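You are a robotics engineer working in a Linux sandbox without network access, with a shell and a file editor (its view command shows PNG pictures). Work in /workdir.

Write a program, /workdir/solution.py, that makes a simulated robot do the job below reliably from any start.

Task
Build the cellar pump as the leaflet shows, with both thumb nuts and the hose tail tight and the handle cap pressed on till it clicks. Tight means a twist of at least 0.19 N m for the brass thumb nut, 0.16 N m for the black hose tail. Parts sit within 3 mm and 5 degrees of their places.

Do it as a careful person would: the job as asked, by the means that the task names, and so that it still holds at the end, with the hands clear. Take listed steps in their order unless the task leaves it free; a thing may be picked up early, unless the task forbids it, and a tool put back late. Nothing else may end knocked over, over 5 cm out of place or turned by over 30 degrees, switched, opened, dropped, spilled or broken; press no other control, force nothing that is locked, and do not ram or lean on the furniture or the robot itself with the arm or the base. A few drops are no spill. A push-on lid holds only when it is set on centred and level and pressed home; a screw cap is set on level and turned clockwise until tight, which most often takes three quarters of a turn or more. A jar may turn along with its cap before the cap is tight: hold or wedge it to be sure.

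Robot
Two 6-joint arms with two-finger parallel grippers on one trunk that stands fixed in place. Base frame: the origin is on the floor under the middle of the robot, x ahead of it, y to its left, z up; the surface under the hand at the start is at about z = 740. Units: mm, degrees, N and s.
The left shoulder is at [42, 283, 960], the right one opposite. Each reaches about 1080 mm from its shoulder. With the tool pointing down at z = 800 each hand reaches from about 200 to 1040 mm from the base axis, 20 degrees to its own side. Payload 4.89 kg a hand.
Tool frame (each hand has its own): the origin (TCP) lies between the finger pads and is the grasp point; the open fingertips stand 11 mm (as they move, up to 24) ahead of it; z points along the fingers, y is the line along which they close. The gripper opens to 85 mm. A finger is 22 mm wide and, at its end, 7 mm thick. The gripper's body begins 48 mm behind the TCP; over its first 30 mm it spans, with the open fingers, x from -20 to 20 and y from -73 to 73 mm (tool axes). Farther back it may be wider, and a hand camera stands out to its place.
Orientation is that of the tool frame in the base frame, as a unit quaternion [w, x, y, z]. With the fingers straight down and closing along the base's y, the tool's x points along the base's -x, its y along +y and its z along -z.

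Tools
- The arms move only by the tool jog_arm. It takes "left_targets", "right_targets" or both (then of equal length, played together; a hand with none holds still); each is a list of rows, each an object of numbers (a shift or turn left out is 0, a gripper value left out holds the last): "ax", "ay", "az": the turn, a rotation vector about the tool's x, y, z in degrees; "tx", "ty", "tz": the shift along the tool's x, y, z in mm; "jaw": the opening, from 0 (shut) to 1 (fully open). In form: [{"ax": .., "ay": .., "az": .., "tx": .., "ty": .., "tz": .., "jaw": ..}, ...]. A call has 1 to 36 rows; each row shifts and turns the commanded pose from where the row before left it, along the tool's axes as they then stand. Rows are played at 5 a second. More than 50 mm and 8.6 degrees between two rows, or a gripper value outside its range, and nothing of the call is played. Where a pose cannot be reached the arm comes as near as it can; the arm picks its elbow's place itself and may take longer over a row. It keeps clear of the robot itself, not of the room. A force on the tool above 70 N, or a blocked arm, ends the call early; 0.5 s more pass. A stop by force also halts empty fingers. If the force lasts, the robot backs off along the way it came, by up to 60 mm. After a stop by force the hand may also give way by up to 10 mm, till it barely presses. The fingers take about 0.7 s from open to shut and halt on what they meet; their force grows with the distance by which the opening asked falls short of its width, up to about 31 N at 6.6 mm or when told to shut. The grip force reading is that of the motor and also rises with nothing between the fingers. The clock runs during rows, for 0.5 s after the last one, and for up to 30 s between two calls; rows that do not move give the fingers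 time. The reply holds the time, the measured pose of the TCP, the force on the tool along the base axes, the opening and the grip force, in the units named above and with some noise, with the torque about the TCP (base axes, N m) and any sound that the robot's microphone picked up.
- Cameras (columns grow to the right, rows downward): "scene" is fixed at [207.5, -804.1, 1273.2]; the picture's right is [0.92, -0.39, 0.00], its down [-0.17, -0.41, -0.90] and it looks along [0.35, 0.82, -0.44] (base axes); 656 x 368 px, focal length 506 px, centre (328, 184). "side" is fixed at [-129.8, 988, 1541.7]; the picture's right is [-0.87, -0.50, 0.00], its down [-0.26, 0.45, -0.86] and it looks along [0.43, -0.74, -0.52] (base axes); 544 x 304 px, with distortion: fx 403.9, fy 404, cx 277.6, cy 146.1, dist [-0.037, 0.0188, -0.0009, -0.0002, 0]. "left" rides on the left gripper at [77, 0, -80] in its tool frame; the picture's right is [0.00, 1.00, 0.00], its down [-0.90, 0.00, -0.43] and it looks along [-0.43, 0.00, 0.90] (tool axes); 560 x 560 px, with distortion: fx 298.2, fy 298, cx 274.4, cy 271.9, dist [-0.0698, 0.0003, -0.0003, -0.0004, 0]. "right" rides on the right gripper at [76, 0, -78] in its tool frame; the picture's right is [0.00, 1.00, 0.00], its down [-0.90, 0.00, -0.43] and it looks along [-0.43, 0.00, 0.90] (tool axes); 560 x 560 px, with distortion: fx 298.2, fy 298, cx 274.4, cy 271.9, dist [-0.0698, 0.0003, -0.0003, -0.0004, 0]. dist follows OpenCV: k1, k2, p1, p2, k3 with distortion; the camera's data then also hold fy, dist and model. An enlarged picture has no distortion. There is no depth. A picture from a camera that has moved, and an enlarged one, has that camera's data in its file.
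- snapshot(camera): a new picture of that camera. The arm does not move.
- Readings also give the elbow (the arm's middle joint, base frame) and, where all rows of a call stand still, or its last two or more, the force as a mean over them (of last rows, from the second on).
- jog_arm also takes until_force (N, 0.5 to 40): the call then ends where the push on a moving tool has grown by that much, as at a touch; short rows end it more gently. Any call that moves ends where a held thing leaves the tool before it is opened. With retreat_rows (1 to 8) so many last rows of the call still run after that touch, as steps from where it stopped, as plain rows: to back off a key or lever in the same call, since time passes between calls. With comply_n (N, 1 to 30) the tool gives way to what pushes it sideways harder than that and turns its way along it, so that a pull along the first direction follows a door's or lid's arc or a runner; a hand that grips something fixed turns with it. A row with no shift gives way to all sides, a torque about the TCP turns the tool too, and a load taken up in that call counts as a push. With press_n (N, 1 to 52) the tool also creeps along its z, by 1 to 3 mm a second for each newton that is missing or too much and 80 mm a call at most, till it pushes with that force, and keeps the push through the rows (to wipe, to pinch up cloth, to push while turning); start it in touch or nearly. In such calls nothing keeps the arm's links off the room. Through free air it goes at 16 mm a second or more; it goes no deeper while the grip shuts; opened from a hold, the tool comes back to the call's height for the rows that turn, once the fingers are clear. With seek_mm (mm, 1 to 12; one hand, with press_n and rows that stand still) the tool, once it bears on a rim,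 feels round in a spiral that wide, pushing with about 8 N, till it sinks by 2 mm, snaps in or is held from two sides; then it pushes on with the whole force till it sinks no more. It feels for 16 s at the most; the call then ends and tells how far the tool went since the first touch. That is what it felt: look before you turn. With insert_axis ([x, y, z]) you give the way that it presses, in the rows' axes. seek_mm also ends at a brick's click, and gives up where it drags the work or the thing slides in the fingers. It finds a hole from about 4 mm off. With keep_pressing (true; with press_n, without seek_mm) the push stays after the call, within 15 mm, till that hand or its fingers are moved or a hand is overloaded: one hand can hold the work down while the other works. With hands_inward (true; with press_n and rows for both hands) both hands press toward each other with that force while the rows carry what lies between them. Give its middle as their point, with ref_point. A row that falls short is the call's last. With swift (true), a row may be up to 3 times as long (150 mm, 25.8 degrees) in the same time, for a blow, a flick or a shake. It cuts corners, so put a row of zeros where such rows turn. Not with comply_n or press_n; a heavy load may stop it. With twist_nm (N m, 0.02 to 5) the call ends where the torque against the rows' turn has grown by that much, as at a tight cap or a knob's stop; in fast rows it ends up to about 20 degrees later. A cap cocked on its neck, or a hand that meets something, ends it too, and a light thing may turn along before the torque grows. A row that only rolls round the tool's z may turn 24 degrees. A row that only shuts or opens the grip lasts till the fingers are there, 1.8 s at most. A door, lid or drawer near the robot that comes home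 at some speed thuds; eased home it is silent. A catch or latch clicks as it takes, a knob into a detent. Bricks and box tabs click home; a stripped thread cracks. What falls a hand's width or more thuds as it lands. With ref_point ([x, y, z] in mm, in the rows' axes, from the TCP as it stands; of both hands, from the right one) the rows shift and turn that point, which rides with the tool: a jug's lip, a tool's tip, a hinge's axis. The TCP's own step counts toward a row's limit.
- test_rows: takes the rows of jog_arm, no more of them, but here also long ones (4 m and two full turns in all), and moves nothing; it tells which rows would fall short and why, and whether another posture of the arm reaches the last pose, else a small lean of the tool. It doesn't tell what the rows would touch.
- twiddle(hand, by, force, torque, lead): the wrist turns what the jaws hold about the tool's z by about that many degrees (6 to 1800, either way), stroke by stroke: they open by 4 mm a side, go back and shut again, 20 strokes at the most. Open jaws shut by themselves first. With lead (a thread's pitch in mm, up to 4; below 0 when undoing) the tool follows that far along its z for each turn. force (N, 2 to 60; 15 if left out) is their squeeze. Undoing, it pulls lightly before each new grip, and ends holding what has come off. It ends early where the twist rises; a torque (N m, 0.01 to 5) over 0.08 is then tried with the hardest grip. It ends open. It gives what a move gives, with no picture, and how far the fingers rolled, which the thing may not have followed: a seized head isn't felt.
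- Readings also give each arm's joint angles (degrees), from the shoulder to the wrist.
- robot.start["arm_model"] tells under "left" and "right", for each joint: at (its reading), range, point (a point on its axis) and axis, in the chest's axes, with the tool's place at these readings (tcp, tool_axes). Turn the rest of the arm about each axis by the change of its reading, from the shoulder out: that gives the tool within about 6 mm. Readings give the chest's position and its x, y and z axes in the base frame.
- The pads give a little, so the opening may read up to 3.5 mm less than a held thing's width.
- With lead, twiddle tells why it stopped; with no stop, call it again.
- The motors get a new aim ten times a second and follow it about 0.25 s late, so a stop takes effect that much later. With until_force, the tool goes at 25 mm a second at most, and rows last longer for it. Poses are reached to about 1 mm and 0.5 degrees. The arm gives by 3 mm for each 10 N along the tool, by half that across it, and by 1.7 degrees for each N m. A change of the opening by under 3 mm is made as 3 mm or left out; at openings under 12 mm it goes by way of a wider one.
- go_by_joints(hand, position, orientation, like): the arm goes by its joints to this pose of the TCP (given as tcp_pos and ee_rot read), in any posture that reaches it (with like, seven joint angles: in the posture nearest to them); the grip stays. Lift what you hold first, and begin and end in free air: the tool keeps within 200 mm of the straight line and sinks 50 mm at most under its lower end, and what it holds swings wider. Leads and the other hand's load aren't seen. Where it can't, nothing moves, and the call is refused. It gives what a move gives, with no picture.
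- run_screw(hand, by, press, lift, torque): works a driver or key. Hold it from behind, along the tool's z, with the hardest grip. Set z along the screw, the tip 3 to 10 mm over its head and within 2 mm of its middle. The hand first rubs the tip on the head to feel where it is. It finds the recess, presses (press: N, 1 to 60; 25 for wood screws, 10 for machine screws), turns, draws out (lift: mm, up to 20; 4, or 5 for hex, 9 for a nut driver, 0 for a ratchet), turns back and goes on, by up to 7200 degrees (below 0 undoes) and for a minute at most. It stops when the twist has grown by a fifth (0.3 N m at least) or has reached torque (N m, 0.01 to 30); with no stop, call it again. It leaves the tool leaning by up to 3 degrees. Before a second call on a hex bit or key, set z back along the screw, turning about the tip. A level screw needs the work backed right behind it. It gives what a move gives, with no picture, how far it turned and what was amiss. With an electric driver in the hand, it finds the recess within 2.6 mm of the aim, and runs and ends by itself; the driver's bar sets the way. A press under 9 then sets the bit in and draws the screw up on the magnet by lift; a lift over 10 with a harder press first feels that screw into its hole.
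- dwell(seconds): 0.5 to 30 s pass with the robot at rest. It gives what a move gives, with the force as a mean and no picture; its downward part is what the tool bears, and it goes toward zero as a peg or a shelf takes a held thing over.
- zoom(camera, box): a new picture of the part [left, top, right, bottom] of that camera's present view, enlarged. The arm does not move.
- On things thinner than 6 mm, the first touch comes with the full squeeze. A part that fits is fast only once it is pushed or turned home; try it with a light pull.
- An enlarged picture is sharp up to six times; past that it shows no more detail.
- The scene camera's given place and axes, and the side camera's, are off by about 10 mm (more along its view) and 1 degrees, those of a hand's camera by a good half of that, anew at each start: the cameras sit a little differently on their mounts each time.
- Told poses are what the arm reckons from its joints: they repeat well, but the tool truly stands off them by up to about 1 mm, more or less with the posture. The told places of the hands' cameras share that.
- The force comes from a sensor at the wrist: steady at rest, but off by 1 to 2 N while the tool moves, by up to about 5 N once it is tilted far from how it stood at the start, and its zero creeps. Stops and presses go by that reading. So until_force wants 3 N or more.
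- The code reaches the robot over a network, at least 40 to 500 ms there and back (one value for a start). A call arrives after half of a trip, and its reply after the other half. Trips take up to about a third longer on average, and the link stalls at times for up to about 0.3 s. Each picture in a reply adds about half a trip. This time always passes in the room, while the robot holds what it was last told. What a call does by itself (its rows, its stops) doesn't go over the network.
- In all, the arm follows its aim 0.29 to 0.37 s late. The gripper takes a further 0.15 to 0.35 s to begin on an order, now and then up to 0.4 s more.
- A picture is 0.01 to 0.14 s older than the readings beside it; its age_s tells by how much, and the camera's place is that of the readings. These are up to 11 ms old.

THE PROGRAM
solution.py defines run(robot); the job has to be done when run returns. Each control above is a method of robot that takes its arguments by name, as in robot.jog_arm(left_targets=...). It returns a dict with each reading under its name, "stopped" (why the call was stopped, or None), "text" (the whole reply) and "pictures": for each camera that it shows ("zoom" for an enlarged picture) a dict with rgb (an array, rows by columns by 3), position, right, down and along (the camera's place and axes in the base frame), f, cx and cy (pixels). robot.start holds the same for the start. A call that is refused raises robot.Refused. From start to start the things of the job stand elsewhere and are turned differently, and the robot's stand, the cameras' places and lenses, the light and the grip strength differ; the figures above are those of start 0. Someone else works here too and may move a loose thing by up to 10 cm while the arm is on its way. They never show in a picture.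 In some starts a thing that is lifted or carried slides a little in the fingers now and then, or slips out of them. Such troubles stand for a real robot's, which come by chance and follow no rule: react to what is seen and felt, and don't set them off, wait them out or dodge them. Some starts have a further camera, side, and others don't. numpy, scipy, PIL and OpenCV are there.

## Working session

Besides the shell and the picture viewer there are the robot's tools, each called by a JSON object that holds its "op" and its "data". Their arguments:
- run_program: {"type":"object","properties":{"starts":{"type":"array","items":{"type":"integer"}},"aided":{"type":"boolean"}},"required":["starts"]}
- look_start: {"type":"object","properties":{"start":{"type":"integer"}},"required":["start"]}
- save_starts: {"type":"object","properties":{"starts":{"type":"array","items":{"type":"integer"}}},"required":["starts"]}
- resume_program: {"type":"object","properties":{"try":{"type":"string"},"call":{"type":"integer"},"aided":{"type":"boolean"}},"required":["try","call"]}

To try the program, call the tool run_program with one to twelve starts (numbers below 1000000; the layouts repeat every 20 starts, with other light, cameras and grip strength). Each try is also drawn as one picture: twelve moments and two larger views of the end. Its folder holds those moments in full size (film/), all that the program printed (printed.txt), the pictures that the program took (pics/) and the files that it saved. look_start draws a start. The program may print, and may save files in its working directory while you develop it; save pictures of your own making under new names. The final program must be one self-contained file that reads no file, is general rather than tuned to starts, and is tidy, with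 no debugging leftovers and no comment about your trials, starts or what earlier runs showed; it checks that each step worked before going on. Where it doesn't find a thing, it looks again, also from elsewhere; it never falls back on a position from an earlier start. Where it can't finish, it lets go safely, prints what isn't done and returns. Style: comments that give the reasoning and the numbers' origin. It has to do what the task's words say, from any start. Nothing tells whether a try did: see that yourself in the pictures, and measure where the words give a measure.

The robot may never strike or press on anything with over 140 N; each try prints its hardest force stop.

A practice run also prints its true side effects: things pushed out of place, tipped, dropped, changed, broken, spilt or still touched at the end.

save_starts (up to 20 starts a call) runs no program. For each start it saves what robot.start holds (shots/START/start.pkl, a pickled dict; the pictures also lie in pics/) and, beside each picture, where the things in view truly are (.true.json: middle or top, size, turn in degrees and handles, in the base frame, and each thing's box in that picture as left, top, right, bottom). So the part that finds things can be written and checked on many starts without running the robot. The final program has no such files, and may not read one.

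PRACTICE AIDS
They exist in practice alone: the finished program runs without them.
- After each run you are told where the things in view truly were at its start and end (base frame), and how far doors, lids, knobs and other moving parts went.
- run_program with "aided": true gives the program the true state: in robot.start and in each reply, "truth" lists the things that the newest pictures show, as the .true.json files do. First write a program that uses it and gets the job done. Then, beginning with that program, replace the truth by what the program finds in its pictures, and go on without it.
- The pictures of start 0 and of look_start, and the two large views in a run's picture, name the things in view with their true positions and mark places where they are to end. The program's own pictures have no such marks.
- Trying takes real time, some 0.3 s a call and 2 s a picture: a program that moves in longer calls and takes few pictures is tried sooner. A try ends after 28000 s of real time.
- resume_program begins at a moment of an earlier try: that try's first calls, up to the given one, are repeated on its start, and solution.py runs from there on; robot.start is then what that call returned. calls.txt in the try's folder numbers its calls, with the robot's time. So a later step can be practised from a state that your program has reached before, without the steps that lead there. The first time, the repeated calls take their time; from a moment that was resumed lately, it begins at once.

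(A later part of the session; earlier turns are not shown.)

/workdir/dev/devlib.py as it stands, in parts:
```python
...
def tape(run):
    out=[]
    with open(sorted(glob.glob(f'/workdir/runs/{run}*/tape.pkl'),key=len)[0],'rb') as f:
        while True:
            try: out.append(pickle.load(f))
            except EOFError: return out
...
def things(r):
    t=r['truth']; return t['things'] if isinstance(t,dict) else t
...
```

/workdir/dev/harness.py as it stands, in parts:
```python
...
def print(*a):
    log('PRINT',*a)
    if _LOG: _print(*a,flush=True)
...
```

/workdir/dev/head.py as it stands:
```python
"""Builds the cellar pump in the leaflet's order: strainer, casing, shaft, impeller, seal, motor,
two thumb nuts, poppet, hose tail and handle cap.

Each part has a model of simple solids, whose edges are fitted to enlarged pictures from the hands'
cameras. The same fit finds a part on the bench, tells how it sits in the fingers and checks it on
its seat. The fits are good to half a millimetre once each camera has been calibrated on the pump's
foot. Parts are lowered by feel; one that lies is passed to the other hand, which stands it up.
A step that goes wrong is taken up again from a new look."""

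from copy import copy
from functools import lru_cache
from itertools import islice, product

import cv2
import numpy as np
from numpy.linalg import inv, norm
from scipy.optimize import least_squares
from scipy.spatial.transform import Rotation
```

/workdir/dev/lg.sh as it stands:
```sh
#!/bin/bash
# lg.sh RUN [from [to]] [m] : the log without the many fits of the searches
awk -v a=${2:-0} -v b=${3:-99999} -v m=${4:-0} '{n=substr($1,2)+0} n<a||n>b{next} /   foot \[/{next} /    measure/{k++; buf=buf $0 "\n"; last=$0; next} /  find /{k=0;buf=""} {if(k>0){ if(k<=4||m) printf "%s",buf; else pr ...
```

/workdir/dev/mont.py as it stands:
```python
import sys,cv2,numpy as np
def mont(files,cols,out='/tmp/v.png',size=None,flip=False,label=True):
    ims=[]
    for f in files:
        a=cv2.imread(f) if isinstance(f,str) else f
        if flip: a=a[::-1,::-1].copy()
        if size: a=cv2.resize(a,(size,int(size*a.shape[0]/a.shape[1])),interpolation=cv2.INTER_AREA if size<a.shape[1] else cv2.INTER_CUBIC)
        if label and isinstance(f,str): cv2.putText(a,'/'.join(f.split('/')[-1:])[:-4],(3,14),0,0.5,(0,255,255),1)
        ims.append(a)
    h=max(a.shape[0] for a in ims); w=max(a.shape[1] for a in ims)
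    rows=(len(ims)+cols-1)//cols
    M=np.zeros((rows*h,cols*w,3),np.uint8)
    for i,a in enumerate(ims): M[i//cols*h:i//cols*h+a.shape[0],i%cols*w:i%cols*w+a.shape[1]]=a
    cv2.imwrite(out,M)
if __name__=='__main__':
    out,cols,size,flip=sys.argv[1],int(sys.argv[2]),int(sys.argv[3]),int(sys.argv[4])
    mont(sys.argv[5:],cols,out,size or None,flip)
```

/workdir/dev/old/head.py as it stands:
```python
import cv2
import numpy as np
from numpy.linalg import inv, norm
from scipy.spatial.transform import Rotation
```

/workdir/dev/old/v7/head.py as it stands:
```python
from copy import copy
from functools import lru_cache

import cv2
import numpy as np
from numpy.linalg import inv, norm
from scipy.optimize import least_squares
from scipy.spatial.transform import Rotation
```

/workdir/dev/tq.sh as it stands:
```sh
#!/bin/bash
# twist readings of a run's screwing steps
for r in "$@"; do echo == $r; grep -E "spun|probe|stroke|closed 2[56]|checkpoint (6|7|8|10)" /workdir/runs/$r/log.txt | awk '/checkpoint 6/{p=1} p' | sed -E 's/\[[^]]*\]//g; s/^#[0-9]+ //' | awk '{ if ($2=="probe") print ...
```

```bash
cd /workdir; cat dev/p3_vision.py; cat dev/harness.py dev/build.py dev/devlib.py
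```

```text
# ------------------------------------------------------------------ pictures and model fitting


def gradients(rgb, blur):
    """The products xx, xy and yy of a picture's slopes. The root lifts the faint edges within black parts."""
    smooth = cv2.GaussianBlur(np.sqrt(rgb.astype(np.float32) + 20) * 20, (0, 0), blur)
    gx = cv2.Sobel(smooth, cv2.CV_32F, 1, 0, scale=0.125)
    gy = cv2.Sobel(smooth, cv2.CV_32F, 0, 1, scale=0.125)
    return np.dstack([(gx * gx).mean(2), (gx * gy).mean(2), (gy * gy).mean(2)])


class View:
    """One undistorted picture with its camera's pose (x right, y down, z along the view)."""

    def __init__(self, picture, correction=np.eye(4)):
        self.told = np.eye(4)
        axes = np.column_stack([picture['right'], picture['down'], picture['along']])
        self.told[:3, :3] = Rotation.from_matrix(axes).as_matrix()
        self.told[:3, 3] = picture['position']
        self.camera = self.told @ correction
        # Pixel i covers i to i + 1 in the camera's data; arrays index its middle.
        self.f, self.centre = picture['f'], np.array([picture['cx'], picture['cy']]) - 0.5
        self.rgb = np.ascontiguousarray(picture['rgb'])
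        self.size = np.array(self.rgb.shape[1::-1])
        self.tensor = gradients(self.rgb, 1.0)
        self.grain = float(np.sqrt(np.median(self.tensor[..., 0] + self.tensor[..., 2])))

    @property
    def eye(self):
        return self.camera[:3, 3]

    def pixels(self, points):
        p = place(inv(self.camera), points)
        return self.centre + self.f * p[..., :2] / np.maximum(p[..., 2:], 1e-3)

    def scale(self, point):
        """Pixels to the millimetre at this point."""
        return self.f / place(inv(self.camera), point)[2]

    def shows(self, points, border=3):
        uv = self.pixels(points)
        return ((uv > border) & (uv < self.size - 1 - border)).all(-1)

    def on_plane(self, pixel, z):
        ray = self.camera[:3, :3] @ np.r_[(np.asarray(pixel) - self.centre) / self.f, 1.0]
        return self.eye + ray * (z - self.eye[2]) / ray[2]

    def seen_edges(self, solids, T, step, screens=()):
        """The model's edge points and directions, in its own frame, that this picture can show."""
        eye = place(inv(T), self.eye)
        points, tangents = edges(solids, eye, step)
        keep = self.shows(place(T, points))
        for others, at in [(solids, T), *screens]:
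            local = inv(at) @ T
            keep[keep] = ~hidden(others, place(local, points[keep]), place(local, eye))
        return points[keep], tangents[keep]

    def normals(self, points, tangents):
        along = unit(self.pixels(points + 0.1 * tangents) - self.pixels(points))
        return np.c_[-along[:, 1], along[:, 0]]

    def strength(self, uv, normals):
        """How much more the picture changes across an edge than along it, at these pixels."""
        uv = uv.astype(np.float32)
        xx, xy, yy = np.moveaxis(cv2.remap(self.tensor, uv[..., 0], uv[..., 1], cv2.INTER_LINEAR), -1, 0)
        nx, ny = normals[:, :1], normals[:, 1:]
        across = np.maximum(xx * nx * nx + 2 * xy * nx * ny + yy * ny * ny, 0)
        return np.sqrt(across) - 2 * np.sqrt(np.maximum(xx + yy - across, 0))

    def match(self, points, tangents, sigma):
        """For each model point the offset (px) to the picture's edges within about sigma (px),
        how sure that is (0 to 1), and the change of the offset with the point's place."""
        uv, normals = self.pixels(points), self.normals(points, tangents)
        offsets = np.arange(-np.ceil(3 * sigma + 1), np.ceil(3 * sigma + 1) + 1)
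        s = self.strength(uv[:, None] + normals[:, None] * offsets[:, None], normals)
        left, middle, right = s[:, :-2], s[:, 1:-1], s[:, 2:]
        peak = (middle > left) & (middle >= right) & (middle > 0)
        where = offsets[1:-1] + 0.5 * (left - right) / np.minimum(left - 2 * middle + right, -1e-6)
        where = np.where(peak, where, 0)
        clear = middle ** 2 / (middle ** 2 + (2.5 * self.grain + 0.4) ** 2)
        weight = peak * clear * np.exp(-0.5 * (where / sigma) ** 2)
        p = place(inv(self.camera), points)
        slope = np.c_[normals, -(normals * p[:, :2]).sum(1) / p[:, 2]] * (self.f / p[:, 2:])
        return ((weight * where).sum(1) / (weight.sum(1) + 1e-9), weight.max(1),
                slope @ self.camera[:3, :3].T)


# One picture tells little of a thing's distance and lean, and clutter draws a fit astray. So each
# is held to what the thing can do, in mm along three axes and degrees about them:
LEVEL = ((8, 8, 0.2), (0.1, 0.1, 8))  # slide and turn on what it stands on,
RESTING = ((3, 3, 1), 4)  # also lean a little,
FREE = (2, 3)  # be a little off in any way,
GUIDED = ((0.5, 0.5, 3), (1.5, 1.5, 3))  # stay high on the pump,
PINCHED = ((0.5, 0.4, 2), (0.5, 2, 1))  # slide and swing between the pads (tool axes).


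def fit(solids, T, views, reach, trust, screens=(), axes=np.eye(3)):
    """Moves a model from pose T till its edges lie on those in the views.

    Edges are first sought about `reach` mm round the model's, then ever closer. `trust` tells
    how far (mm, degrees; one number or one for each of the axes) the true pose may be from T, and
    holds what the views leave open.
    Gives the pose and the share of the model's edges that each view bears out."""
    start = T
    root = np.kron(np.eye(2), axes) / np.concatenate([np.broadcast_to(each, 3) for each in trust])
    stiffness = root @ root.T
    sigmas = np.geomspace(reach, 0.2, int(2.5 * np.log(reach / 0.2)) + 2)
    for stage, sigma in enumerate(sigmas):
        if stage % 3 == 0:
            steps = [max(0.6, 3.5 / view.scale(T[:3, 3])) for view in views]
            seen = [view.seen_edges(solids, T, step, screens) for view, step in zip(views, steps)]
            if sum(len(points) for points, _ in seen) < 12:
                return T, [0.0] * len(views)
            middle = np.vstack([points for points, _ in seen]).mean(0)
        for _ in range(3):
            pivot = place(T, middle)
            normal = stiffness.copy()
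            pull = stiffness @ np.r_[place(start, middle) - pivot, rotvec(start @ inv(T))]
            support = []
            for view, step, (points, tangents) in zip(views, steps, seen):
                if len(points) < 6:
                    support.append(0.0)
                    continue
                points, scale = place(T, points), view.scale(pivot)
                offset, sure, slope = view.match(points, tangents @ T[:3, :3].T, max(sigma * scale, 0.9))
                rows = np.c_[slope, np.radians(np.cross(points - pivot, slope))]
                # Each 5 mm of edge counts as one measurement, good to 0.1 mm plus 0.3 px.
                weight = sure * step / 5 / ((0.1 + 0.3 * sigma) * scale + 0.3) ** 2
                normal += rows.T @ (rows * weight[:, None])
                pull += rows.T @ (weight * offset)
                support.append(float(sure.mean()))
            move = np.linalg.solve(normal, pull)
            T = shift(*move[:3]) @ about(pivot, turn(*move[3:])) @ T
    return T, support


# Hue (degrees), saturation, and brightness against the picture's upper quartile, each from and to. They
# are wide, for any light; the wood has hues of 28 to 43 and a saturation of 0.4 at most.
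COLOURS = {'yellow': (40, 70, 0.5, 1, 0.3, 9), 'brass': (28, 100, 0.22, 1, 0.2, 9),
           'red': (335, 375, 0.3, 1, 0.1, 9), 'green': (95, 170, 0.25, 1, 0.2, 9),
           'blue': (205, 240, 0.45, 1, 0.3, 9), 'black': (0, 360, 0, 0.5, 0, 0.65),
           'steel': (0, 360, 0, 0.33, 0.4, 9), 'white': (0, 360, 0, 0.25, 0.8, 9)}


@lru_cache(maxsize=None)
def outline(part, azimuth, elevation):
    """A part's visible edge points and their directions, as seen from afar."""
    eye = part.middle + place(turn(z=azimuth) @ turn(y=-elevation), [450, 0, 0])
    points, tangents = edges(part.solids, eye, max(2.0, part.radius / 8))
    seen = ~hidden(part.solids, points, eye)
    return points[seen], tangents[seen]


class Sketch:
    """A view at about a pixel to the millimetre, as maps of colours and of edges in eight
    directions, over which the outline of a part can be slid. The hand's own fingers are left out."""

    def __init__(self, view, hand):
        self.view, self.shrink = view, min(1.0, 1.1 / view.scale(view.on_plane(view.size / 2, TABLE)))
        rgb = cv2.resize(view.rgb, None, fx=self.shrink, fy=self.shrink, interpolation=cv2.INTER_AREA)
        self.size = np.array(rgb.shape[1::-1])
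        self.open = 1 - self.cover([place(hand.tool, solid.skin(100)) for solid in fingers(round(hand.gap))[1:]])
        self.smooth = cv2.blur(rgb, (2, 2)).astype(np.float32) / 255
        self.hsv = cv2.cvtColor(self.smooth, cv2.COLOR_RGB2HSV)
        self.hsv[..., 2] /= np.percentile(self.hsv[..., 2], 75)
        xx, xy, yy = np.moveaxis(gradients(rgb, 0.8), -1, 0)
        floor = 2 * np.sqrt(np.median(xx + yy)) + 2.5
        maps = []
        for a in np.arange(8) * np.pi / 8:
            across = np.maximum(xx * np.cos(a) ** 2 + xy * np.sin(2 * a) + yy * np.sin(a) ** 2, 0)
            edge = np.maximum(np.sqrt(across) - 1.2 * np.sqrt(np.maximum(xx + yy - across, 0)), 0) ** 2
            maps.append(cv2.GaussianBlur(cv2.dilate(edge / (edge + floor ** 2), np.ones((3, 3))), (0, 0), 1.0))
        # Clutter, which has edges every way, counts for less.
        self.maps = (np.array(maps) - 0.5 * np.mean(maps, axis=0)) * self.open
        self.masks = {}

    def pixels(self, points):
        return (self.view.pixels(points) + 0.5) * self.shrink - 0.5

    def cover(self, clouds):
        """A map that is 1 within the outline of each cloud of points."""
        inside = np.zeros(self.size[::-1], np.uint8)
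        for points in clouds:
            cv2.fillConvexPoly(inside, cv2.convexHull(np.clip(self.pixels(points), -5000, 5000).astype(np.int32)), 1)
        return inside

    def news(self, before, clouds):
        """A copy that keeps only what has changed since an earlier sketch from the same place, and
        what lies at these clouds of points. The two may be 2 px apart, and differ in exposure."""
        old, near = cv2.resize(before.smooth, tuple(self.size)), np.ones((5, 5))
        old *= np.median(self.smooth / (old + 0.01), axis=(0, 1))
        changed = np.maximum(self.smooth - cv2.dilate(old, near), cv2.erode(old, near) - self.smooth).max(2) > 0.06
        keep = cv2.dilate(cv2.medianBlur(changed.astype(np.uint8), 3) | self.cover(clouds), near, iterations=3)
        fresh = copy(self)
        fresh.open, fresh.maps, fresh.masks = self.open * keep, self.maps * keep, {}
        return fresh

    def spread(self, points, steps):
        """Rows and columns of these points when they are shifted by each of the steps, both ways."""
        u, v = np.round(self.pixels(points)).astype(int).T
        return (np.clip(v[:, None, None] + steps[:, None], 0, self.size[1] - 1),
                np.clip(u[:, None, None] + steps, 0, self.size[0] - 1))

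    def mask(self, colour):
        if colour not in self.masks:
            hue0, hue1, sat0, sat1, value0, value1 = COLOURS[colour]
            hue, sat, value = np.moveaxis(self.hsv, -1, 0)
            self.masks[colour] = self.open * (((hue - hue0) % 360 <= hue1 - hue0) & (sat >= sat0) & (sat <= sat1)
                                              & (value >= value0) & (value <= value1)).astype(np.float32)
        return self.masks[colour]

    def area(self, colour, point, reach):
        """How many square mm of this colour show within `reach` of a point."""
        scale = self.view.scale(point) * self.shrink
        (u0, v0), (u1, v1) = (np.maximum(self.pixels(point) + way * reach * scale, 0).astype(int) for way in (-1, 1))
        return self.mask(colour)[v0:v1, u0:u1].sum() / scale ** 2

    def coloured(self, part, T, steps=np.array([0])):
        """From 0.2 to 1, how well the picture has a part's colour where it would be."""
        share = self.mask(part.colour)[self.spread(place(T, part.few), steps)].mean(0)
        return np.minimum(1, 0.2 + share / part.share)

    def slide(self, part, T, reach):
        """Slides a part from pose T by up to `reach` mm, on the level, to where its outline and its
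        colour suit the picture best. Gives a mark for that (up to about 0.6) and the pose."""
        sight = place(inv(T), self.view.eye) - part.middle
        azimuth, elevation = heading(sight), 10 * round(9 - angle(sight, UP) / 10)
        if part.period:
            points, tangents = outline(part, 20 * round(azimuth % part.period / 20), elevation)
            facing = T @ turn(z=azimuth - azimuth % part.period)
        else:
            points, tangents = outline(part, 0, elevation)
            facing = T @ turn(z=azimuth)
        points, middle = place(facing, points), place(T, part.middle)
        normals = self.view.normals(points, tangents @ facing[:3, :3].T)
        directions = np.round(np.arctan2(normals[:, 1], normals[:, 0]) * 8 / np.pi).astype(int) % 8
        scale = self.view.scale(middle) * self.shrink
        steps = np.arange(-round(reach * scale), round(reach * scale) + 1, 2 if reach > 8 else 1)
        marks = (self.maps[(directions[:, None, None], *self.spread(points, steps))].mean(0)
                 * self.coloured(part, T, steps))
        row, column = np.unravel_index(marks.argmax(), marks.shape)
        moved = self.view.on_plane(self.view.pixels(middle) + steps[[column, row]] / self.shrink, middle[2])
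        T = shift(*moved - middle) @ T
        return marks.max() * self.view.shows(place(T, part.few), 0).mean() ** 2, T


def search(part, sketches, spots, poses, free=lambda T: True):
    """The likeliest poses of a part within 20 mm of these spots. poses(spot) tells how it may lie
    there, and free(T) whether there is room for it."""
    def best(spots, reach, distinct, most):
        found, kept = [], []
        for spot in spots:
            showing = [sketch for sketch in sketches if sketch.view.shows(spot, 0)
                       and sketch.area(part.colour, spot, 20 + part.radius / 2) > part.share * part.area / 4]
            if showing:
                found += [sketch.slide(part, T, reach) for T in poses(spot) for sketch in showing]
        for mark, T in best_first(found)[:600]:
            if len(kept) == most or kept and mark < 0.6 * kept[0][0]:
                break
            if all((np.array(part.apart(T, other)) > distinct).any() for _, other in kept) and free(T):
                kept.append((mark, T))
        return [T for _, T in kept]

    # Each place is taken up anew, as the ground there may be higher or lower than at the spots.
    return [T for rank, first in enumerate(best(spots, 20, (25, 360), 9))
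            for T in best([place(first, part.middle)], 7, (15, 25), max(1, 3 - rank))]


# ==== DEV HARNESS (not part of the final program)
import pickle as _pk, os as _os, time as _time
np.set_printoptions(precision=2, suppress=True, linewidth=170)
def _pack(r):
    r=dict(r); r['pictures']={k:{**p,'rgb':cv2.imencode('.png',np.ascontiguousarray(p['rgb']),[cv2.IMWRITE_PNG_COMPRESSION,1])[1]} for k,p in r.get('pictures',{}).items()}; return r
def _unpack(r):
    r=dict(r); r['pictures']={k:{**p,'rgb':cv2.imdecode(p['rgb'],1)} for k,p in r.get('pictures',{}).items()}; return r
def _tape(path,most=10**9):
    out=[]
    with open(path,'rb') as f:
        while len(out)<most:
            try: out.append(_pk.load(f))
            except EOFError: break
    return out
class _End(BaseException): pass
class _Rec:
    def __init__(s, robot, replay=None, upto=0, state=None):
        s.robot=robot; s.n=0; s.t=0; s.upto=upto; s.tape=_tape(replay) if replay and upto else None; s.state=state
        s.Refused=robot.Refused if robot else type('Refused',(Exception,),{})
        s.start=_unpack(_tape(replay,1)[0][2]) if replay else robot.start
        s.f=open('tape.pkl','wb') if robot else None; s.last=s.start; s.log('start',{},s.start)
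        if state:
            s.n=state['n']
            for _ in range(s.n): s.log('skip',{},{})
    def log(s,name,kw,r):
        if s.f: _pk.dump((name,kw,_pack(r)),s.f); s.f.flush()
    def __getattr__(s,name):
        def call(**kw):
            s.n+=1
            if s.tape and s.n<=s.upto:
                if s.n>=len(s.tape): raise _End('end of tape')
                n2,kw2,r=s.tape[s.n]; r=_unpack(r); kw=kw2
                if n2!=name: raise _End(f'replay diverged at {s.n}: {name} vs {n2}')
                if 'refused' in r: raise s.Refused(r['refused'])
            elif s.robot is None: raise _End('end of replay')
            else:
                try: r=getattr(s.robot,name)(**kw)
                except s.Refused as e:
                    s.log(name,kw,{'refused':str(e)}); log(name,'REFUSED',e); raise
            if name=='zoom' and s.f and _JOB:
                with open('states.pkl','ab') as f: _pk.dump(_state(_JOB),f)
            s.log(name,kw,r); s.last=r; s.t=r.get('t',s.t)
            extra=[l for l in r['text'].split('\n') if not l.startswith(('t:','left','right','chest','taken','truth')) and 'of its own' not in l and 'changed by as much as was asked' not in l]
            if extra: log('       ~',name,' | '.join(extra)[:400])
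            return r
        return call
_R=None
_print=print
_LOG=None
def log(*a):
    global _LOG
    if _R and _R.tape and _R.robot and _R.n<_R.upto: return
    if _R and _R.robot and not _LOG: _LOG=open('log.txt','w')
    _print(f'#{_R.n} {_R.t:.0f}s' if _R else '',*[round(float(x),2) if isinstance(x,(float,np.floating)) else x for x in a],flush=True,file=_LOG)
def print(*a):
    log('PRINT',*a)
    if _LOG: _print(*a,flush=True)
def _plain(o): return {k:v for k,v in vars(o).items() if k in KEEP}
KEEP=('tool','aim','joints','gap','squeeze','force','torque','correction','clicked','grasp','rest','span','carried','last_seen','misses','mark','laid_out_n','fitted','done','foot')
def _state(job,label=None): return dict(n=_R.n,label=label,job=_plain(job),hands=[_plain(h) for h in job.hands],pieces=[(_plain(p),job.hands.index(p.hand) if p.hand else None) for p in job.pieces])
_JOB=None; _init=Bench.__init__
def _init2(s,robot):
    global _JOB; _init(s,robot); _JOB=s
Bench.__init__=_init2
def checkpoint(job,label):
    st=_state(job,label)
    if _R.robot: _pk.dump(st,open(f'ck_{label}.pkl','wb'))
    log('#### checkpoint',label,'cpu',_time.process_time(),'real',round(_time.time()-_T0))
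def restore(job):
    st=_R.state
    if not st: return None
    vars(job).update(st['job'])
    for p,(d,k) in zip(job.pieces,st['pieces']): vars(p).update(d); p.hand=None if k is None else job.hands[k]
    for h,d in zip(job.hands,st['hands']): vars(h).update(d)
    return st['label']
_run=run; _T0=_time.time()
def run(robot):
    global _R
    _R=_Rec(robot,REPLAY,UPTO,_pk.load(open(STATE,'rb')) if STATE else None); t0=_time.process_time()
    try: _run(_R)
    finally: print('sim',round(_R.t),'cpu',round(_time.process_time()-t0),'calls',_R.n)
"""build.py : dev solution.py with the harness; build.py resume RUN LABEL : from a checkpoint; build.py replay RUN UPTO [CKRUN LABEL]; build.py final : the clean program"""
import sys,glob,re,os,pickle
def source(extra=True):
    fs=['/workdir/dev/head.py']+sorted(glob.glob('/workdir/dev/p[0-9]*.py'))+(sorted(glob.glob('/workdir/dev/y_*.py')) if extra else [])
    return '\n\n\n'.join(open(f).read().strip('\n') for f in fs)+'\n'
def rundir(r): return sorted(glob.glob(f'/workdir/runs/{r}*'),key=len)[0]
def dev(a):
    tape=state=None; upto=0
    if a: tape=rundir(a[1])+'/tape.pkl'
    if a and a[0]=='resume': state=rundir(a[1])+f'/ck_{a[2]}.pkl'
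    if a and a[0]=='replay':
        upto=int(a[2])
        if len(a)>3: state=rundir(a[3])+f'/ck_{a[4]}.pkl'
    if state and a[0]=='resume': print('resume at',os.path.basename(rundir(a[1])),'call',pickle.load(open(state,'rb'))['n'])
    return source()+f'\nREPLAY,UPTO,STATE={tape!r},{upto},{state!r}\n'+open('/workdir/dev/harness.py').read()
if __name__=='__main__':
    a=sys.argv[1:]
    if a==['final']:
        s=source(False); s=re.sub(r'^ *(log|checkpoint)\(.*\n','',s,flags=re.M)
    else: s=dev(a)
    compile(s,'solution.py','exec'); open('/workdir/solution.py','w').write(s); print(len(s.split('\n')),'lines')
# dev only: load the program's parts and helpers for drawing
import pickle,sys,glob,time
sys.path.insert(0,'/workdir/dev')
from mont import mont
for f in ['/workdir/dev/head.py']+sorted(glob.glob('/workdir/dev/p[0-9]*.py')): exec(compile(open(f).read(),f,'exec'))
np.set_printoptions(precision=2,suppress=True,linewidth=170)
def load(f): return pickle.load(open(f,'rb'))
def draw(v,items,gamma=0.7,screens=()):
    a=(255*(v.rgb[:,:,::-1]/255.)**gamma).astype(np.uint8)
    for k,(solids,T) in enumerate(items):
        p,t=v.seen_edges(solids,T,max(.4,6/v.scale(T[:3,3])),screens)
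        for u in v.pixels(place(T,p)): cv2.circle(a,(int(round(u[0]*4)),int(round(u[1]*4))),3,[(255,0,255),(0,255,0),(0,0,255)][k%3],-1,cv2.LINE_AA,2)
    return a
def tape(run):
    out=[]
    with open(sorted(glob.glob(f'/workdir/runs/{run}*/tape.pkl'),key=len)[0],'rb') as f:
        while True:
            try: out.append(pickle.load(f))
            except EOFError: return out
def pic(t,n):
    p=dict(list(t[n][2]['pictures'].values())[0]); p['rgb']=cv2.imdecode(p['rgb'],1); return p
def bgr(t,n,g=0.75):
    a=(255*(pic(t,n)['rgb'][:,:,::-1]/255.)**g).astype(np.uint8); cv2.putText(a,str(n),(5,25),0,.8,(0,0,255),2); return a
def toolof(r,side):
    w,*v=r[side+'_ee_rot']; T=shift(*r[side+'_tcp_pos']); T[:3,:3]=Rotation.from_quat([*v,w]).as_matrix(); return T
def offline(args,hook=None):
    """replay a tape offline with the current code: offline(['replay','008','100'])"""
    import build
    g={'__name__':'sol'}; exec(compile(build.dev(args),'sol','exec'),g)
    if hook: hook(g)
    try: g['run'](None)
    except g['_End'] as e: print('END',e)
    return g
def jobat(run,label):
    """the job as it stood at a checkpoint"""
    t=tape(run); st=load(glob.glob(f'/workdir/runs/{run}*/ck_{label}.pkl')[0])
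    class R: pass
    r=R(); r.start=dict(t[0][2]); r.start['pictures']={k:{**p,'rgb':cv2.imdecode(p['rgb'],1)} for k,p in r.start['pictures'].items()}
    job=Job(r); vars(job).update(st['job'])
    for p,(d,k) in zip(job.pieces,st['pieces']): vars(p).update(d); p.hand=None if k is None else job.hands[k]
    for h,d in zip(job.hands,st['hands']): vars(h).update(d)
    return job,t
def log(*a): print(*a)
def checkpoint(*a): pass
NAMES={'strainer ring':'slotted strainer ring','casing':'yellow pump casing','shaft':'white ceramic shaft','impeller':'red impeller','sealing ring':'blue sealing ring','motor':'pump motor','thumb nut':'brass thumb nut','valve poppet':'green valve poppet','hose tail':'black hose tail','handle cap':'yellow handle cap'}
def things(r):
    t=r['truth']; return t['things'] if isinstance(t,dict) else t
def robot_of(t):
    class R: pass
    r=R(); r.start=dict(t[0][2]); r.start['pictures']={c:{**p,'rgb':cv2.imdecode(p['rgb'],1)} for c,p in r.start['pictures'].items()}; return r
def states(run):
    out={}
    with open(sorted(glob.glob(f'/workdir/runs/{run}*/states.pkl'),key=len)[0],'rb') as f:
        while True:
            try: s=pickle.load(f); out[s['n']]=s
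            except EOFError: return out
class Case:
    """a run's tape with the job's state at each picture"""
    def __init__(s,run): s.t=tape(run); s.st=states(run); s.job=Job(robot_of(s.t))
    def at(s,n):
        import copy
        st=copy.deepcopy(s.st[n]); job=s.job; vars(job).update(st['job'])
        for p,(d,k) in zip(job.pieces,st['pieces']): vars(p).update(d); p.hand=None if k is None else job.hands[k]; p.carried=p.span is not None
        for h,d in zip(job.hands,st['hands']): vars(h).update(d)
        hand=job.hands[s.t[n][1]['camera']=='left']
        return job,hand,View(pic(s.t,n),hand.correction)
```

```bash
cd /workdir; cat runs/028_start47/printed.txt; dev/lg.sh 028_start47 | grep -v "measure\|survey" | head -80
```

```text
With the strainer ring: an arm was stopped: stopped in row 12 (left hand): the held thing left the tool; the commanded pose is now the measured one.
With the strainer ring: no grip on the strainer ring was found.
With the strainer ring: the strainer ring is not where it was.
With the strainer ring: the strainer ring is not where it was.
With the strainer ring: no grip on the strainer ring was found.
With the strainer ring: the strainer ring is not where it was.
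With the strainer ring: the strainer ring is not where it was.
With the strainer ring: the strainer ring has moved.
Stopped, as the strainer ring failed 8 times.
Not done: strainer ring, casing, shaft, impeller, sealing ring, motor, thumb nut, thumb nut, valve poppet, hose tail, handle cap.
sim 328 cpu 141 calls 156
#8 10s calibrate right [608.09 52.2 754.17] [ -0.34 0.19 -89.42] 0.75
#10 12s calibrate right [608.72 52.13 752.19] [ -0.26 -0.31 -89.55] 0.61
#12 14s calibrate right [608.48 51.95 752.86] [ -0.21 -0.35 -89.44] 0.68
#14 16s calibrate right [607.47 55.46 753.93] [ 0.13 0.28 -89.49] 0.7
#16 20s calibrate right [611.85 52.91 753.64] [ -0.22 -0.25 -89.49] 0.69
#18 22s calibrate right [608.84 52.77 753.82] [ -0.19 0.13 -89.48] 0.73
#18 22s correction [ 1.82 -0.2 0.84 -0.26 -0.13 0.49] foot [610.06 54.58 752.99] [ 0.02 -0.07 -89.97] cost 13.22
#21 32s touch [610.2 54.8 809.9] [ 0.7 -0.3 0.8]
#21 32s correction [ 1.78 -0.49 1.42 -0.26 -0.13 0.49] foot [610.08 54.6 752.31] [ 0.02 -0.07 -89.97] cost 13.95
#25 39s calibrate left [595.38 59.32 772.7 ] [ -0.59 0.28 -89.84] 0.75
#27 41s calibrate left [588.55 59.44 763.31] [ -0.49 0.1 -89.91] 0.68
#29 43s calibrate left [596.11 68.15 767.51] [ -0.59 0.27 -90.12] 0.67
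#31 46s calibrate left [610.78 69.43 772.42] [ 0.18 0.64 -89.83] 0.77
#33 49s calibrate left [602.41 43.57 772.19] [ -0.47 -0.47 -89.81] 0.79
#35 52s calibrate left [596.6 59.5 772.3] [ -0.65 0.28 -89.83] 0.74
#35 52s correction [-4.99 1.7 22.5 -0.57 0.08 0.2 ] foot [610.03 55.26 752.54] [ -0. -0.05 -89.97] cost 11.93
#38 62s touch [609.9 54.9 809.7] [-0.3 0.4 1.4]
#38 62s correction [-4.97 1.51 22.86 -0.57 0.08 0.2 ] foot [610.05 55.25 752.1 ] [ -0. -0.05 -89.97] cost 12.3
#44 66s find casing 0.69 (array([-342.82, 40.03, 21.71]), 0)
#44 66s find motor 0.51 (array([250.24, 114.38, 44.09]), 0)
#44 66s find handle cap 0.62 (array([ 54.17, 159.87, 20.43]), 0)
#44 66s find impeller 0.62 (array([181.56, 26.6 , 21.54]), 0)
#44 66s find hose tail 0.58 (array([279.11, -85.1 , 17.67]), 103)
#44 66s find sealing ring 0.78 (array([-149.8 , 133.03, 12.15]), 0)
#44 66s find strainer ring 0.69 (array([-174.09, -86. , 9.9 ]), 0)
#44 66s find thumb nut 0.73 (array([-58.55, 151.64, 7.49]), 0)
#44 66s find thumb nut 0.72 (array([ 3.28, 83.79, 7.44]), 0)
#44 66s find valve poppet 0.43 (array([211.5 , -39.87, 14.51]), 0)
#44 66s grip left [523.98 229.31 776.56 -0.02 0.05 0.03] merit 14.77
#47 92s find strainer ring 0.81 (array([-173.86, -86.05, 8.79]), 0)
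#50 100s closed 58.0 35.6 [0.2 0.4 0.3] [524.5 229.5 775. ]
#53 106s ~ jog_arm heard: thud
#58 109s find strainer ring 0.62 (array([-169.68, -104.82, 29.13]), 81)
#58 109s grip across [((45.9), 'left', array([520.36, 224.98, 788.4 , -0.06, 9. , 0.4 ]), 58)] of 20
#61 120s find strainer ring 0.34 (array([-190.51, -110.71, 29.29]), 87)
#61 120s grip across [((46.5), 'left', array([512.59, 245.07, 791.6 , -0.15, -3.15, -2.7 ]), 58)] of 20
#63 124s find strainer ring 0.72 (array([-206.26, -114.91, 29.51]), 73)
#63 124s grip across [((45.2), 'left', array([505.61, 261.46, 794.7 , 0.01, -16.87, 0.02]), 58)] of 20
#65 129s find strainer ring 0.5 (array([-205.22, -123.43, 30.54]), 61)
#65 129s grip across [((44.0), 'left', array([494.06, 260.56, 797.67, 0.55, -29.13, 1.09]), 58)] of 20
#67 135s find strainer ring 0.56 (array([-223.86, -129. , 28.06]), 49)
#67 135s grip across [((42.3), 'left', array([488.83, 279.03, 798.27, -0.03, -16.52, -0.11]), 58)] of 20
#69 140s find strainer ring 0.72 (array([-216.06, -122.29, 26.82]), 57)
#69 140s PRINT With the strainer ring: no grip on the strainer ring was found.
#76 147s find strainer ring 0.43 (array([-168.61, -104.66, 29.13]), 81)
#79 156s find strainer ring 0.71 (array([-113.62, -106.96, 28.54]), 85)
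#79 156s grip across [((45.9), 'left', array([517.78, 168.82, 788.74, -0. , 5.46, 0.02]), 58)] of 20
#81 162s find strainer ring 0.25 (array([-111.78, -113.41, 29.12]), 88)
#81 162s PRINT With the strainer ring: the strainer ring is not where it was.
#88 168s find strainer ring 0.56 (array([ -92.47, -104.93, 29.1 ]), 81)
#88 168s grip across [((45.3), 'left', array([520.31, 147.57, 788.34, 0.06, 9.13, -0.37]), 58)] of 20
#91 183s find strainer ring 0.25 (array([ -97.58, -110.56, 29.01]), 90)
#91 183s PRINT With the strainer ring: the strainer ring is not where it was.
#98 189s find strainer ring 0.3 (array([-172.89, -104.68, 29.13]), 81)
#98 189s find strainer ring 0.37 (array([-550.76, 149.47, 16.82]), 66)
#101 199s find strainer ring 0.71 (array([-591.99, 183.69, 17.9 ]), 77)
#101 199s grip across [((44.1), 'left', array([793.46, 631.6 , 775.96, 13.5 , -0.01, -90.05]), 58)] of 20
#103 207s find strainer ring 0.69 (array([-604.11, 185.87, 16.95]), 86)
#103 207s grip across [((45.1), 'left', array([795.66, 644.93, 777.55, 3.88, 0. , -89.94]), 58)] of 20
#105 212s find strainer ring 0.71 (array([-585.73, 166.82, 17.72]), 82)
#105 212s grip across [((46.2), 'left', array([791.67, 641.05, 777.28, 0. , 7.91, -0.02]), 58)] of 20
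#107 219s find strainer ring 0.62 (array([-576. , 160.89, 17.25]), 86)
#107 219s grip across [((46.6), 'left', array([783.93, 631.3 , 779.7 , -0.01, -3.74, -0.08]), 58)] of 20
#109 225s find strainer ring 0.74 (array([-593.09, 174.53, 18.04]), 79)
#109 225s PRINT With the strainer ring: no grip on the strainer ring was found.
#116 232s find strainer ring 0.05 (array([-5.74, -5.93, 18.66]), 5)
#116 232s find strainer ring 0.42 (array([ -89.17, -104.43, 30.21]), 80)
#119 244s find strainer ring 0.71 (array([-103.74, -106.71, 28.52]), 84)
#119 244s grip across [((45.8), 'left', array([518.05, 158.94, 788.68, -0. , 5.61, 0.02]), 58)] of 20
#121 251s find strainer ring 0.27 (array([-107.54, -112.28, 29.59]), 86)
#121 251s PRINT With the strainer ring: the strainer ring is not where it was.
#128 257s find strainer ring 0.62 (array([-230.74, -104.67, 29.98]), 81)
#128 257s grip across [((46.0), 'left', array([520.47, 285.85, 789.28, 0.05, 8.88, -0.33]), 58)] of 20
#131 271s find strainer ring 0.71 (array([-243.75, -108.43, 29.45]), 85)
#131 271s grip across [((46.5), 'left', array([514.6 , 298.95, 792.1 , 0. , -4.62, 0.02]), 58)] of 20
#133 276s find strainer ring 0.27 (array([-256.3 , -118.82, 30.03]), 78)
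#133 276s PRINT With the strainer ring: the strainer ring is not where it was.
#140 282s find strainer ring 0.44 (array([-226.84, -104.54, 29.13]), 81)
#143 295s find strainer ring 0.72 (array([-242.83, -106.83, 28.53]), 84)
#143 295s grip across [((46.4), 'left', array([517.85, 298. , 788.71, 0.01, 5.52, -0.1 ]), 58)] of 20
```

View /workdir/runs/028_start47/film.png

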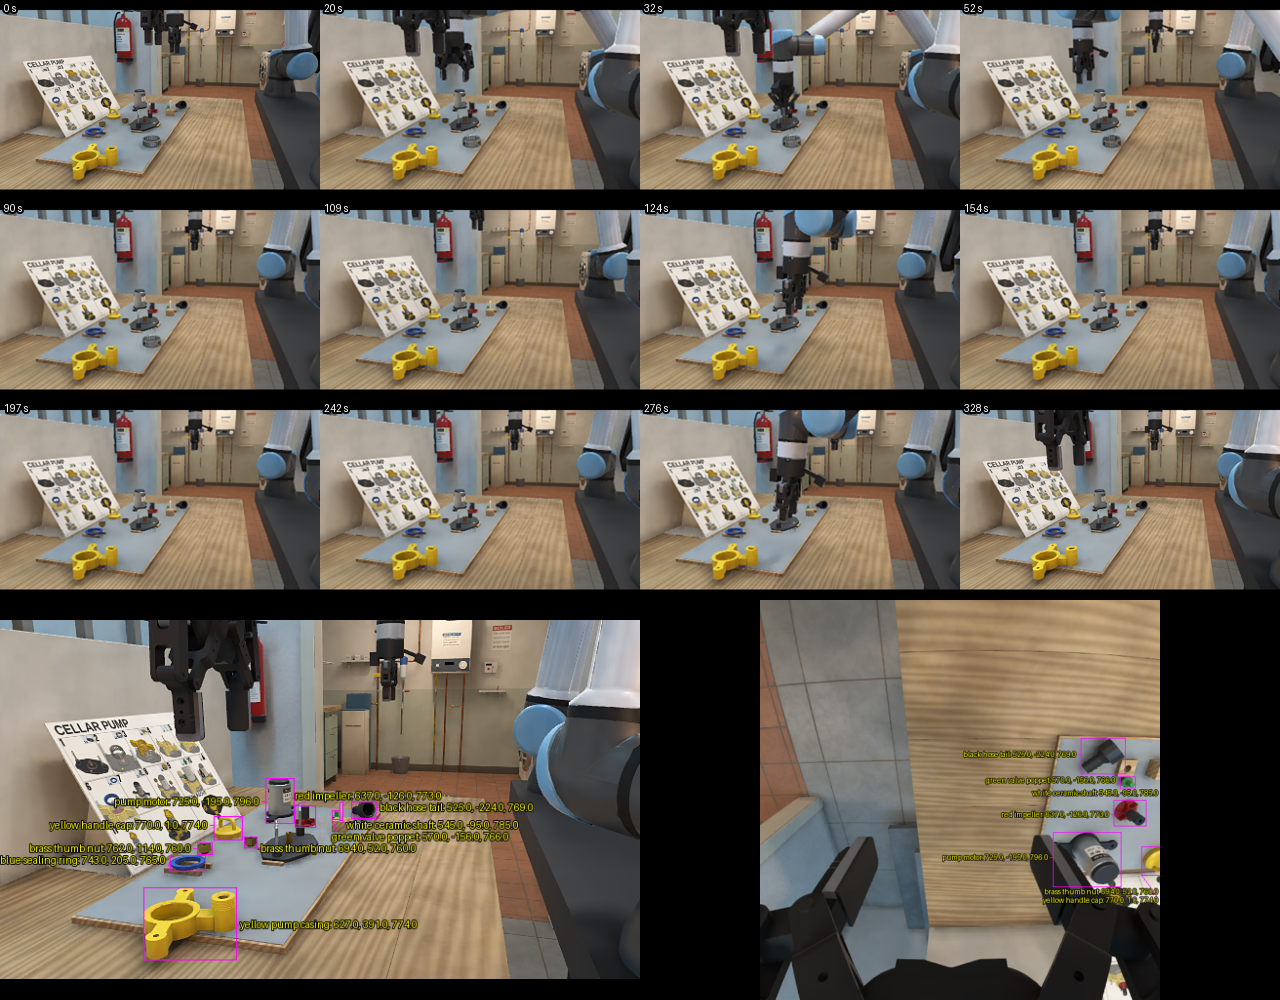

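```bash
cd /workdir/dev; cat > /tmp/a.py <<'E'
from devlib import *
t=tape('028_start47')
for n in range(48,60):
    name,kw,r=t[n]
    s=[x for x in (things(r) if 'truth' in r else []) if 'strainer' in x['name']]
    print(n,name,r.get('t'),r.get('left_tcp_pos'),r.get('stopped'),r.get('heard'),s[:1])
    if n in(51,52,53) and name=='jog_arm':
        for k in kw:
            if 'targets' in k:
                print(k); 
                for row in kw[k]: print('   ',{a:round(b,1) for a,b in row.items()})
E
python3 /tmp/a.py
```

```text
Traceback (most recent call last):
  File "/tmp/a.py", line 1, in <module>
    from devlib import *
ModuleNotFoundError: No module named 'devlib'
```

```bash
cd /workdir; grep -l "left the tool" runs/02[1678]*/printed.txt runs/023*/printed.txt | while read f; do echo $f; grep "left the tool" $f | cut -c1-110; done; echo; for r in 56 48 70 59; do dev/tq.sh 028_start$r; echo; done
```

```text
runs/021_start26/printed.txt
With the motor: an arm was stopped: stopped in row 10 (right hand): the held thing left the tool; the commande
runs/026_start58/printed.txt
With the thumb nut: an arm was stopped: stopped in row 8 (left hand): the held thing left the tool; the comman
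runs/027_start40/printed.txt
With the casing: an arm was stopped: stopped in row 10 (left hand): the held thing left the tool; the commande
runs/027_start42/printed.txt
With the thumb nut: an arm was stopped: stopped in row 6 (left hand): the held thing left the tool; the comman
runs/027_start43/printed.txt
With the strainer ring: an arm was stopped: stopped in row 6 (left hand): the held thing left the tool; the co
runs/028_start47/printed.txt
With the strainer ring: an arm was stopped: stopped in row 12 (left hand): the held thing left the tool; the c
runs/028_start50/printed.txt
With the motor: an arm was stopped: stopped in row 5 (right hand): the held thing left the tool; the commanded
runs/028_start52/printed.txt
With the casing: an arm was stopped: stopped in row 12 (left hand): the held thing left the tool; the commande

== 028_start56
| 409s
grip 23.4 ..........S0.06 S0.07 0.19 0.18 0.15 0.15 0.1 0.14 0.12 0.1 0.05 -0.04 0.12 0.2 0.2 0.17 0.16 0.15 S0.14 0.02 0.08 0.16 0.19 0.19 0.22 0.2 0.18 0.15 0.16 0.14 0.03 0.03 -0.03 0.04 0.15 S0.17 0.08 0.05 0.0 0.17 0.23 0.23 | 611s
S0.16 0.07 0.04 0.03 0.13 0.18 0.22 0.15 0.16 0.19 0.18 0.15 0.16 0.14 0.16 0.14 0.14 0.13 0.15 0.09 S0.11 0.04 0.14 0.16 0.19 0.19 0.19 0.19 0.16 0.14 0.17 0.14 0.16 0.12 0.1 0.07 0.04 0.1 ..0.13 0.13 0.08 0.09 0.03 0.08 0.19 0.18 0.19 0.18 0.19 0.16 0.17 0.16 0.15 0.11 0.11 S0.08 0.09 0.19 0.22 0.21 0.2 0.19 0.18 0.16 0.14 0.15 0.13 0.1 0.06 -0.0 0.13 0.15 0.17 0.12 S0.16 0.08 0.03 -0.01 0.14 0.16 0.18 0.19 0.14 0.19 0.17 0.18 0.18 0.14 0.14 0.12 0.09 0.02 S0.06 0.16 0.11 0.12 0.09 0.06 0.1 0.15 0.12 0.19 0.19 0.17 0.15 0.17 0.12 0.11 | 810s
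....k77 k77 k77 k77 k74 0.23 0.24 | 971s

== 028_start48
| 669s
grip 26.1 ..........S0.07 0.15 0.17 0.18 0.17 0.18 0.22 0.19 0.16 0.17 0.2 0.21 0.2 0.23 0.21 0.19 0.23 0.18 0.18 0.19 0.15 0.14 0.13 S0.14 0.19 0.2 0.21 0.22 0.14 0.24 0.19 0.18 0.22 0.17 0.16 0.15 0.15 0.14 0.11 0.1 -0.05 0.19 0.19 S0.12 0.16 0.14 0.12 0.1 -0.02 0.17 0.2 0.23 | 874s
S0.1 0.27 0.22 0.22 0.18 0.21 0.21 0.2 0.17 0.18 0.16 0.12 0.12 0.1 0.1 0.21 0.22 0.27 0.27 | 920s
...k77 k77 k77 k77 k73 0.23 0.25 | 1081s

== 028_start70
| 425s
grip 21.8 .............0.16 0.12 0.13 0.11 0.08 0.02 0.06 0.19 0.18 0.24 0.21 0.1 0.14 0.14 0.1 0.05 S0.1 0.11 0.17 0.15 0.15 0.13 0.13 0.11 0.08 0.05 -0.01 0.13 0.15 0.2 0.24 0.17 0.1 0.12 S0.12 0.04 0.16 0.19 0.18 0.17 0.16 0.15 0.15 0.15 0.12 0.06 0.07 -0.03 0.17 0.2 0.22 0.2 S0.19 0.04 -0.05 0.16 0.18 0.18 0.21 0.17 0.15 0.14 0.15 0.13 0.07 0.06 -0.0 0.02 0.16 S0.12 0.07 0.01 -0.06 0.16 0.2 0.17 0.16 0.15 0.16 0.14 0.12 0.11 0.06 -0.05 0.09 .0.07 0.07 -0.0 0.07 0.21 0.28 | 721s
.S0.09 0.0 0.09 0.06 0.15 0.15 0.18 0.16 0.14 0.12 0.14 0.1 0.07 0.05 -0.02 0.07 ..0.11 0.12 0.08 0.05 -0.06 0.1 0.15 0.14 0.19 0.16 0.16 0.19 0.12 0.12 0.12 0.14 0.12 S0.06 0.09 0.22 0.17 0.19 0.15 0.14 0.14 0.13 0.12 0.13 0.12 0.08 0.07 0.0 0.08 0.16 0.21 S0.12 0.05 0.04 0.0 0.17 0.14 0.23 0.23 | 857s
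....k77 k77 k77 k77 k13 0.17 0.24 0.23 | 1090s

== 028_start59
| 378s
grip 28.3 ..........S0.09 0.1 0.07 0.03 0.06 0.12 0.15 0.15 0.13 0.14 0.15 0.19 0.15 0.16 0.19 0.22 0.21 0.22 ..0.2 0.17 0.13 0.12 0.1 0.03 -0.03 0.11 0.19 0.21 0.23 0.18 0.12 0.17 0.16 0.13 S0.09 0.13 0.18 0.24 0.25 | 573s
S0.15 0.12 0.23 0.26 0.23 0.21 0.25 0.21 0.18 0.18 0.15 0.12 0.11 0.07 -0.03 0.15 0.21 0.23 0.26 S0.23 0.1 0.03 0.06 0.18 0.21 0.26 0.21 0.18 0.18 0.14 0.15 0.15 0.12 0.11 0.05 -0.04 0.14 ..0.17 0.15 0.12 0.1 0.05 0.03 0.17 0.21 0.24 | 672s
...k77 k77 k77 k77 k77 k14 0.23 0.26 | 837s
```

```bash
cd /workdir/dev; export PYTHONPATH=/workdir/dev; python3 /tmp/a.py
```

```text
Traceback (most recent call last):
  File "/tmp/a.py", line 1, in <module>
    from devlib import *
  File "/workdir/dev/devlib.py", line 4, in <module>
    from mont import mont
  File "/workdir/dev/mont.py", line 1, in <module>
    import sys,cv2,numpy as np
ModuleNotFoundError: No module named 'cv2'
```

```bash
cd /workdir/dev; env | grep -i python; cp /tmp/a.py a_tmp.py; python3 a_tmp.py
```

```text
PYTHONDONTWRITEBYTECODE=1
48 jog_arm 97.4 [524.2, 229.5, 775.7] None None [{'name': 'slotted strainer ring', 'centre': [524.0, 229.0, 762.0], 'size': [58.0, 58.0, 20.0], 'yaw': 115.0, 'tilt': 0, 'foot_top_z': [752.0, 772.0]}]
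49 zoom None None None None [{'name': 'slotted strainer ring', 'centre': [524.0, 229.0, 762.0], 'size': [58.0, 58.0, 20.0], 'yaw': 115.0, 'tilt': 0, 'foot_top_z': [752.0, 772.0]}]
50 jog_arm 99.8 [524.5, 229.5, 775.0] None None [{'name': 'slotted strainer ring', 'centre': [524.0, 229.0, 762.0], 'size': [58.0, 58.0, 20.0], 'yaw': 115.0, 'tilt': 0, 'foot_top_z': [752.0, 772.0]}]
51 jog_arm 102.9 [606.4, 61.9, 884.5] stopped in row 12 (left hand): the held thing left the tool; the commanded pose is now the measured one None [{'name': 'slotted strainer ring', 'centre': [458.0, 277.0, 773.0], 'size': [58.0, 58.0, 20.0], 'yaw': 34.0, 'tilt': 64, 'foot_top_z': [732.0, 814.0]}]
left_targets
    {'tx': -0.1, 'ty': 0.0, 'tz': -10.3, 'ax': -0.0, 'ay': -0.0, 'az': -0.0}
    {'tx': -0.2, 'ty': 0.1, 'tz': -24.8, 'ax': -0.0, 'ay': -0.0, 'az': -0.0}
    {'tx': -0.4, 'ty': 0.1, 'tz': -39.3, 'ax': -0.0, 'ay': -0.0, 'az': -0.1}
    {'tx': -0.3, 'ty': 0.1, 'tz': -24.8, 'ax': -0.0, 'ay': -0.0, 'az': -0.0}
    {'tx': -0.1, 'ty': 0.0, 'tz': -10.3, 'ax': -0.0, 'ay': -0.0, 'az': -0.0}
    {'tx': -4.6, 'ty': -9.5, 'tz': 0.0, 'ax': 0.0, 'ay': 0.0, 'az': 1.6}
    {'tx': -11.7, 'ty': -22.5, 'tz': 0.1, 'ax': 0.0, 'ay': 0.0, 'az': 3.9}
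    {'tx': -21.0, 'ty': -34.3, 'tz': 0.1, 'ax': 0.1, 'ay': 0.0, 'az': 6.2}
    {'tx': -25.8, 'ty': -33.5, 'tz': 0.2, 'ax': 0.1, 'ay': -0.0, 'az': 6.5}
    {'tx': -28.0, 'ty': -28.8, 'tz': 0.2, 'ax': 0.1, 'ay': -0.0, 'az': 6.2}
    {'tx': -19.5, 'ty': -16.2, 'tz': 0.1, 'ax': 0.0, 'ay': -0.0, 'az': 3.9}
    {'tx': -8.6, 'ty': -6.2, 'tz': 0.1, 'ax': 0.0, 'ay': -0.0, 'az': 1.6}
    {'tx': 0.1, 'ty': 0.0, 'tz': 8.8, 'ax': 0.0, 'ay': -0.0, 'az': -0.0}
    {'tx': 0.2, 'ty': 0.0, 'tz': 21.2, 'ax': -0.0, 'ay': -0.0, 'az': 0.0}
    {'tx': 0.2, 'ty': 0.0, 'tz': 21.2, 'ax': -0.0, 'ay': -0.0, 'az': 0.0}
    {'tx': 0.1, 'ty': 0.0, 'tz': 8.8, 'ax': -0.0, 'ay': -0.0, 'az': 0.0}
    {'tx': 0.0}
52 jog_arm 104.6 [606.3, 62.4, 884.5] None None [{'name': 'slotted strainer ring', 'centre': [257.0, -45.0, 769.0], 'size': [58.0, 58.0, 20.0], 'yaw': 60.0, 'tilt': 90, 'foot_top_z': [731.0, 807.0]}]
left_targets
    {'jaw': 0.8}
    {'tx': 0.0}
53 jog_arm 106.5 [606.0, 62.5, 954.3] None thud [{'name': 'slotted strainer ring', 'centre': [117.0, -141.0, 46.0], 'size': [58.0, 58.0, 20.0], 'yaw': -140.0, 'tilt': 90, 'foot_top_z': [8.0, 84.0]}]
left_targets
    {'tx': 0.0, 'ty': 0.0, 'tz': -6.6, 'ax': 0.0, 'ay': -0.0, 'az': -0.0}
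    {'tx': 0.0, 'ty': 0.0, 'tz': -15.8, 'ax': 0.0, 'ay': 0.0, 'az': -0.0}
    {'tx': 0.0, 'ty': 0.0, 'tz': -25.1, 'ax': 0.0, 'ay': 0.0, 'az': -0.0}
    {'tx': 0.0, 'ty': 0.0, 'tz': -15.8, 'ax': 0.0, 'ay': 0.0, 'az': -0.0}
    {'tx': -0.0, 'ty': 0.0, 'tz': -6.6, 'ax': 0.0, 'ay': 0.0, 'az': -0.0}
    {'tx': 0.0}
54 jog_arm 109.1 [624.9, 295.0, 1130.2] None None [{'name': 'slotted strainer ring', 'centre': [117.0, -141.0, 46.0], 'size': [58.0, 58.0, 20.0], 'yaw': -140.0, 'tilt': 90, 'foot_top_z': [8.0, 84.0]}]
55 zoom None None None None [{'name': 'slotted strainer ring', 'centre': [117.0, -141.0, 46.0], 'size': [58.0, 58.0, 20.0], 'yaw': -140.0, 'tilt': 90, 'foot_top_z': [8.0, 84.0]}]
56 zoom None None None None [{'name': 'slotted strainer ring', 'centre': [117.0, -141.0, 46.0], 'size': [58.0, 58.0, 20.0], 'yaw': -140.0, 'tilt': 90, 'foot_top_z': [8.0, 84.0]}]
57 zoom None None None None [{'name': 'slotted strainer ring', 'centre': [117.0, -141.0, 46.0], 'size': [58.0, 58.0, 20.0], 'yaw': -140.0, 'tilt': 90, 'foot_top_z': [8.0, 84.0]}]
58 zoom None None None None [{'name': 'slotted strainer ring', 'centre': [117.0, -141.0, 46.0], 'size': [58.0, 58.0, 20.0], 'yaw': -139.0, 'tilt': 90, 'foot_top_z': [8.0, 84.0]}]
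59 jog_arm 117.4 [625.0, 294.6, 1130.0] None None [{'name': 'slotted strainer ring', 'centre': [117.0, -142.0, 48.0], 'size': [58.0, 58.0, 20.0], 'yaw': -140.0, 'tilt': 90, 'foot_top_z': [10.0, 86.0]}]
```

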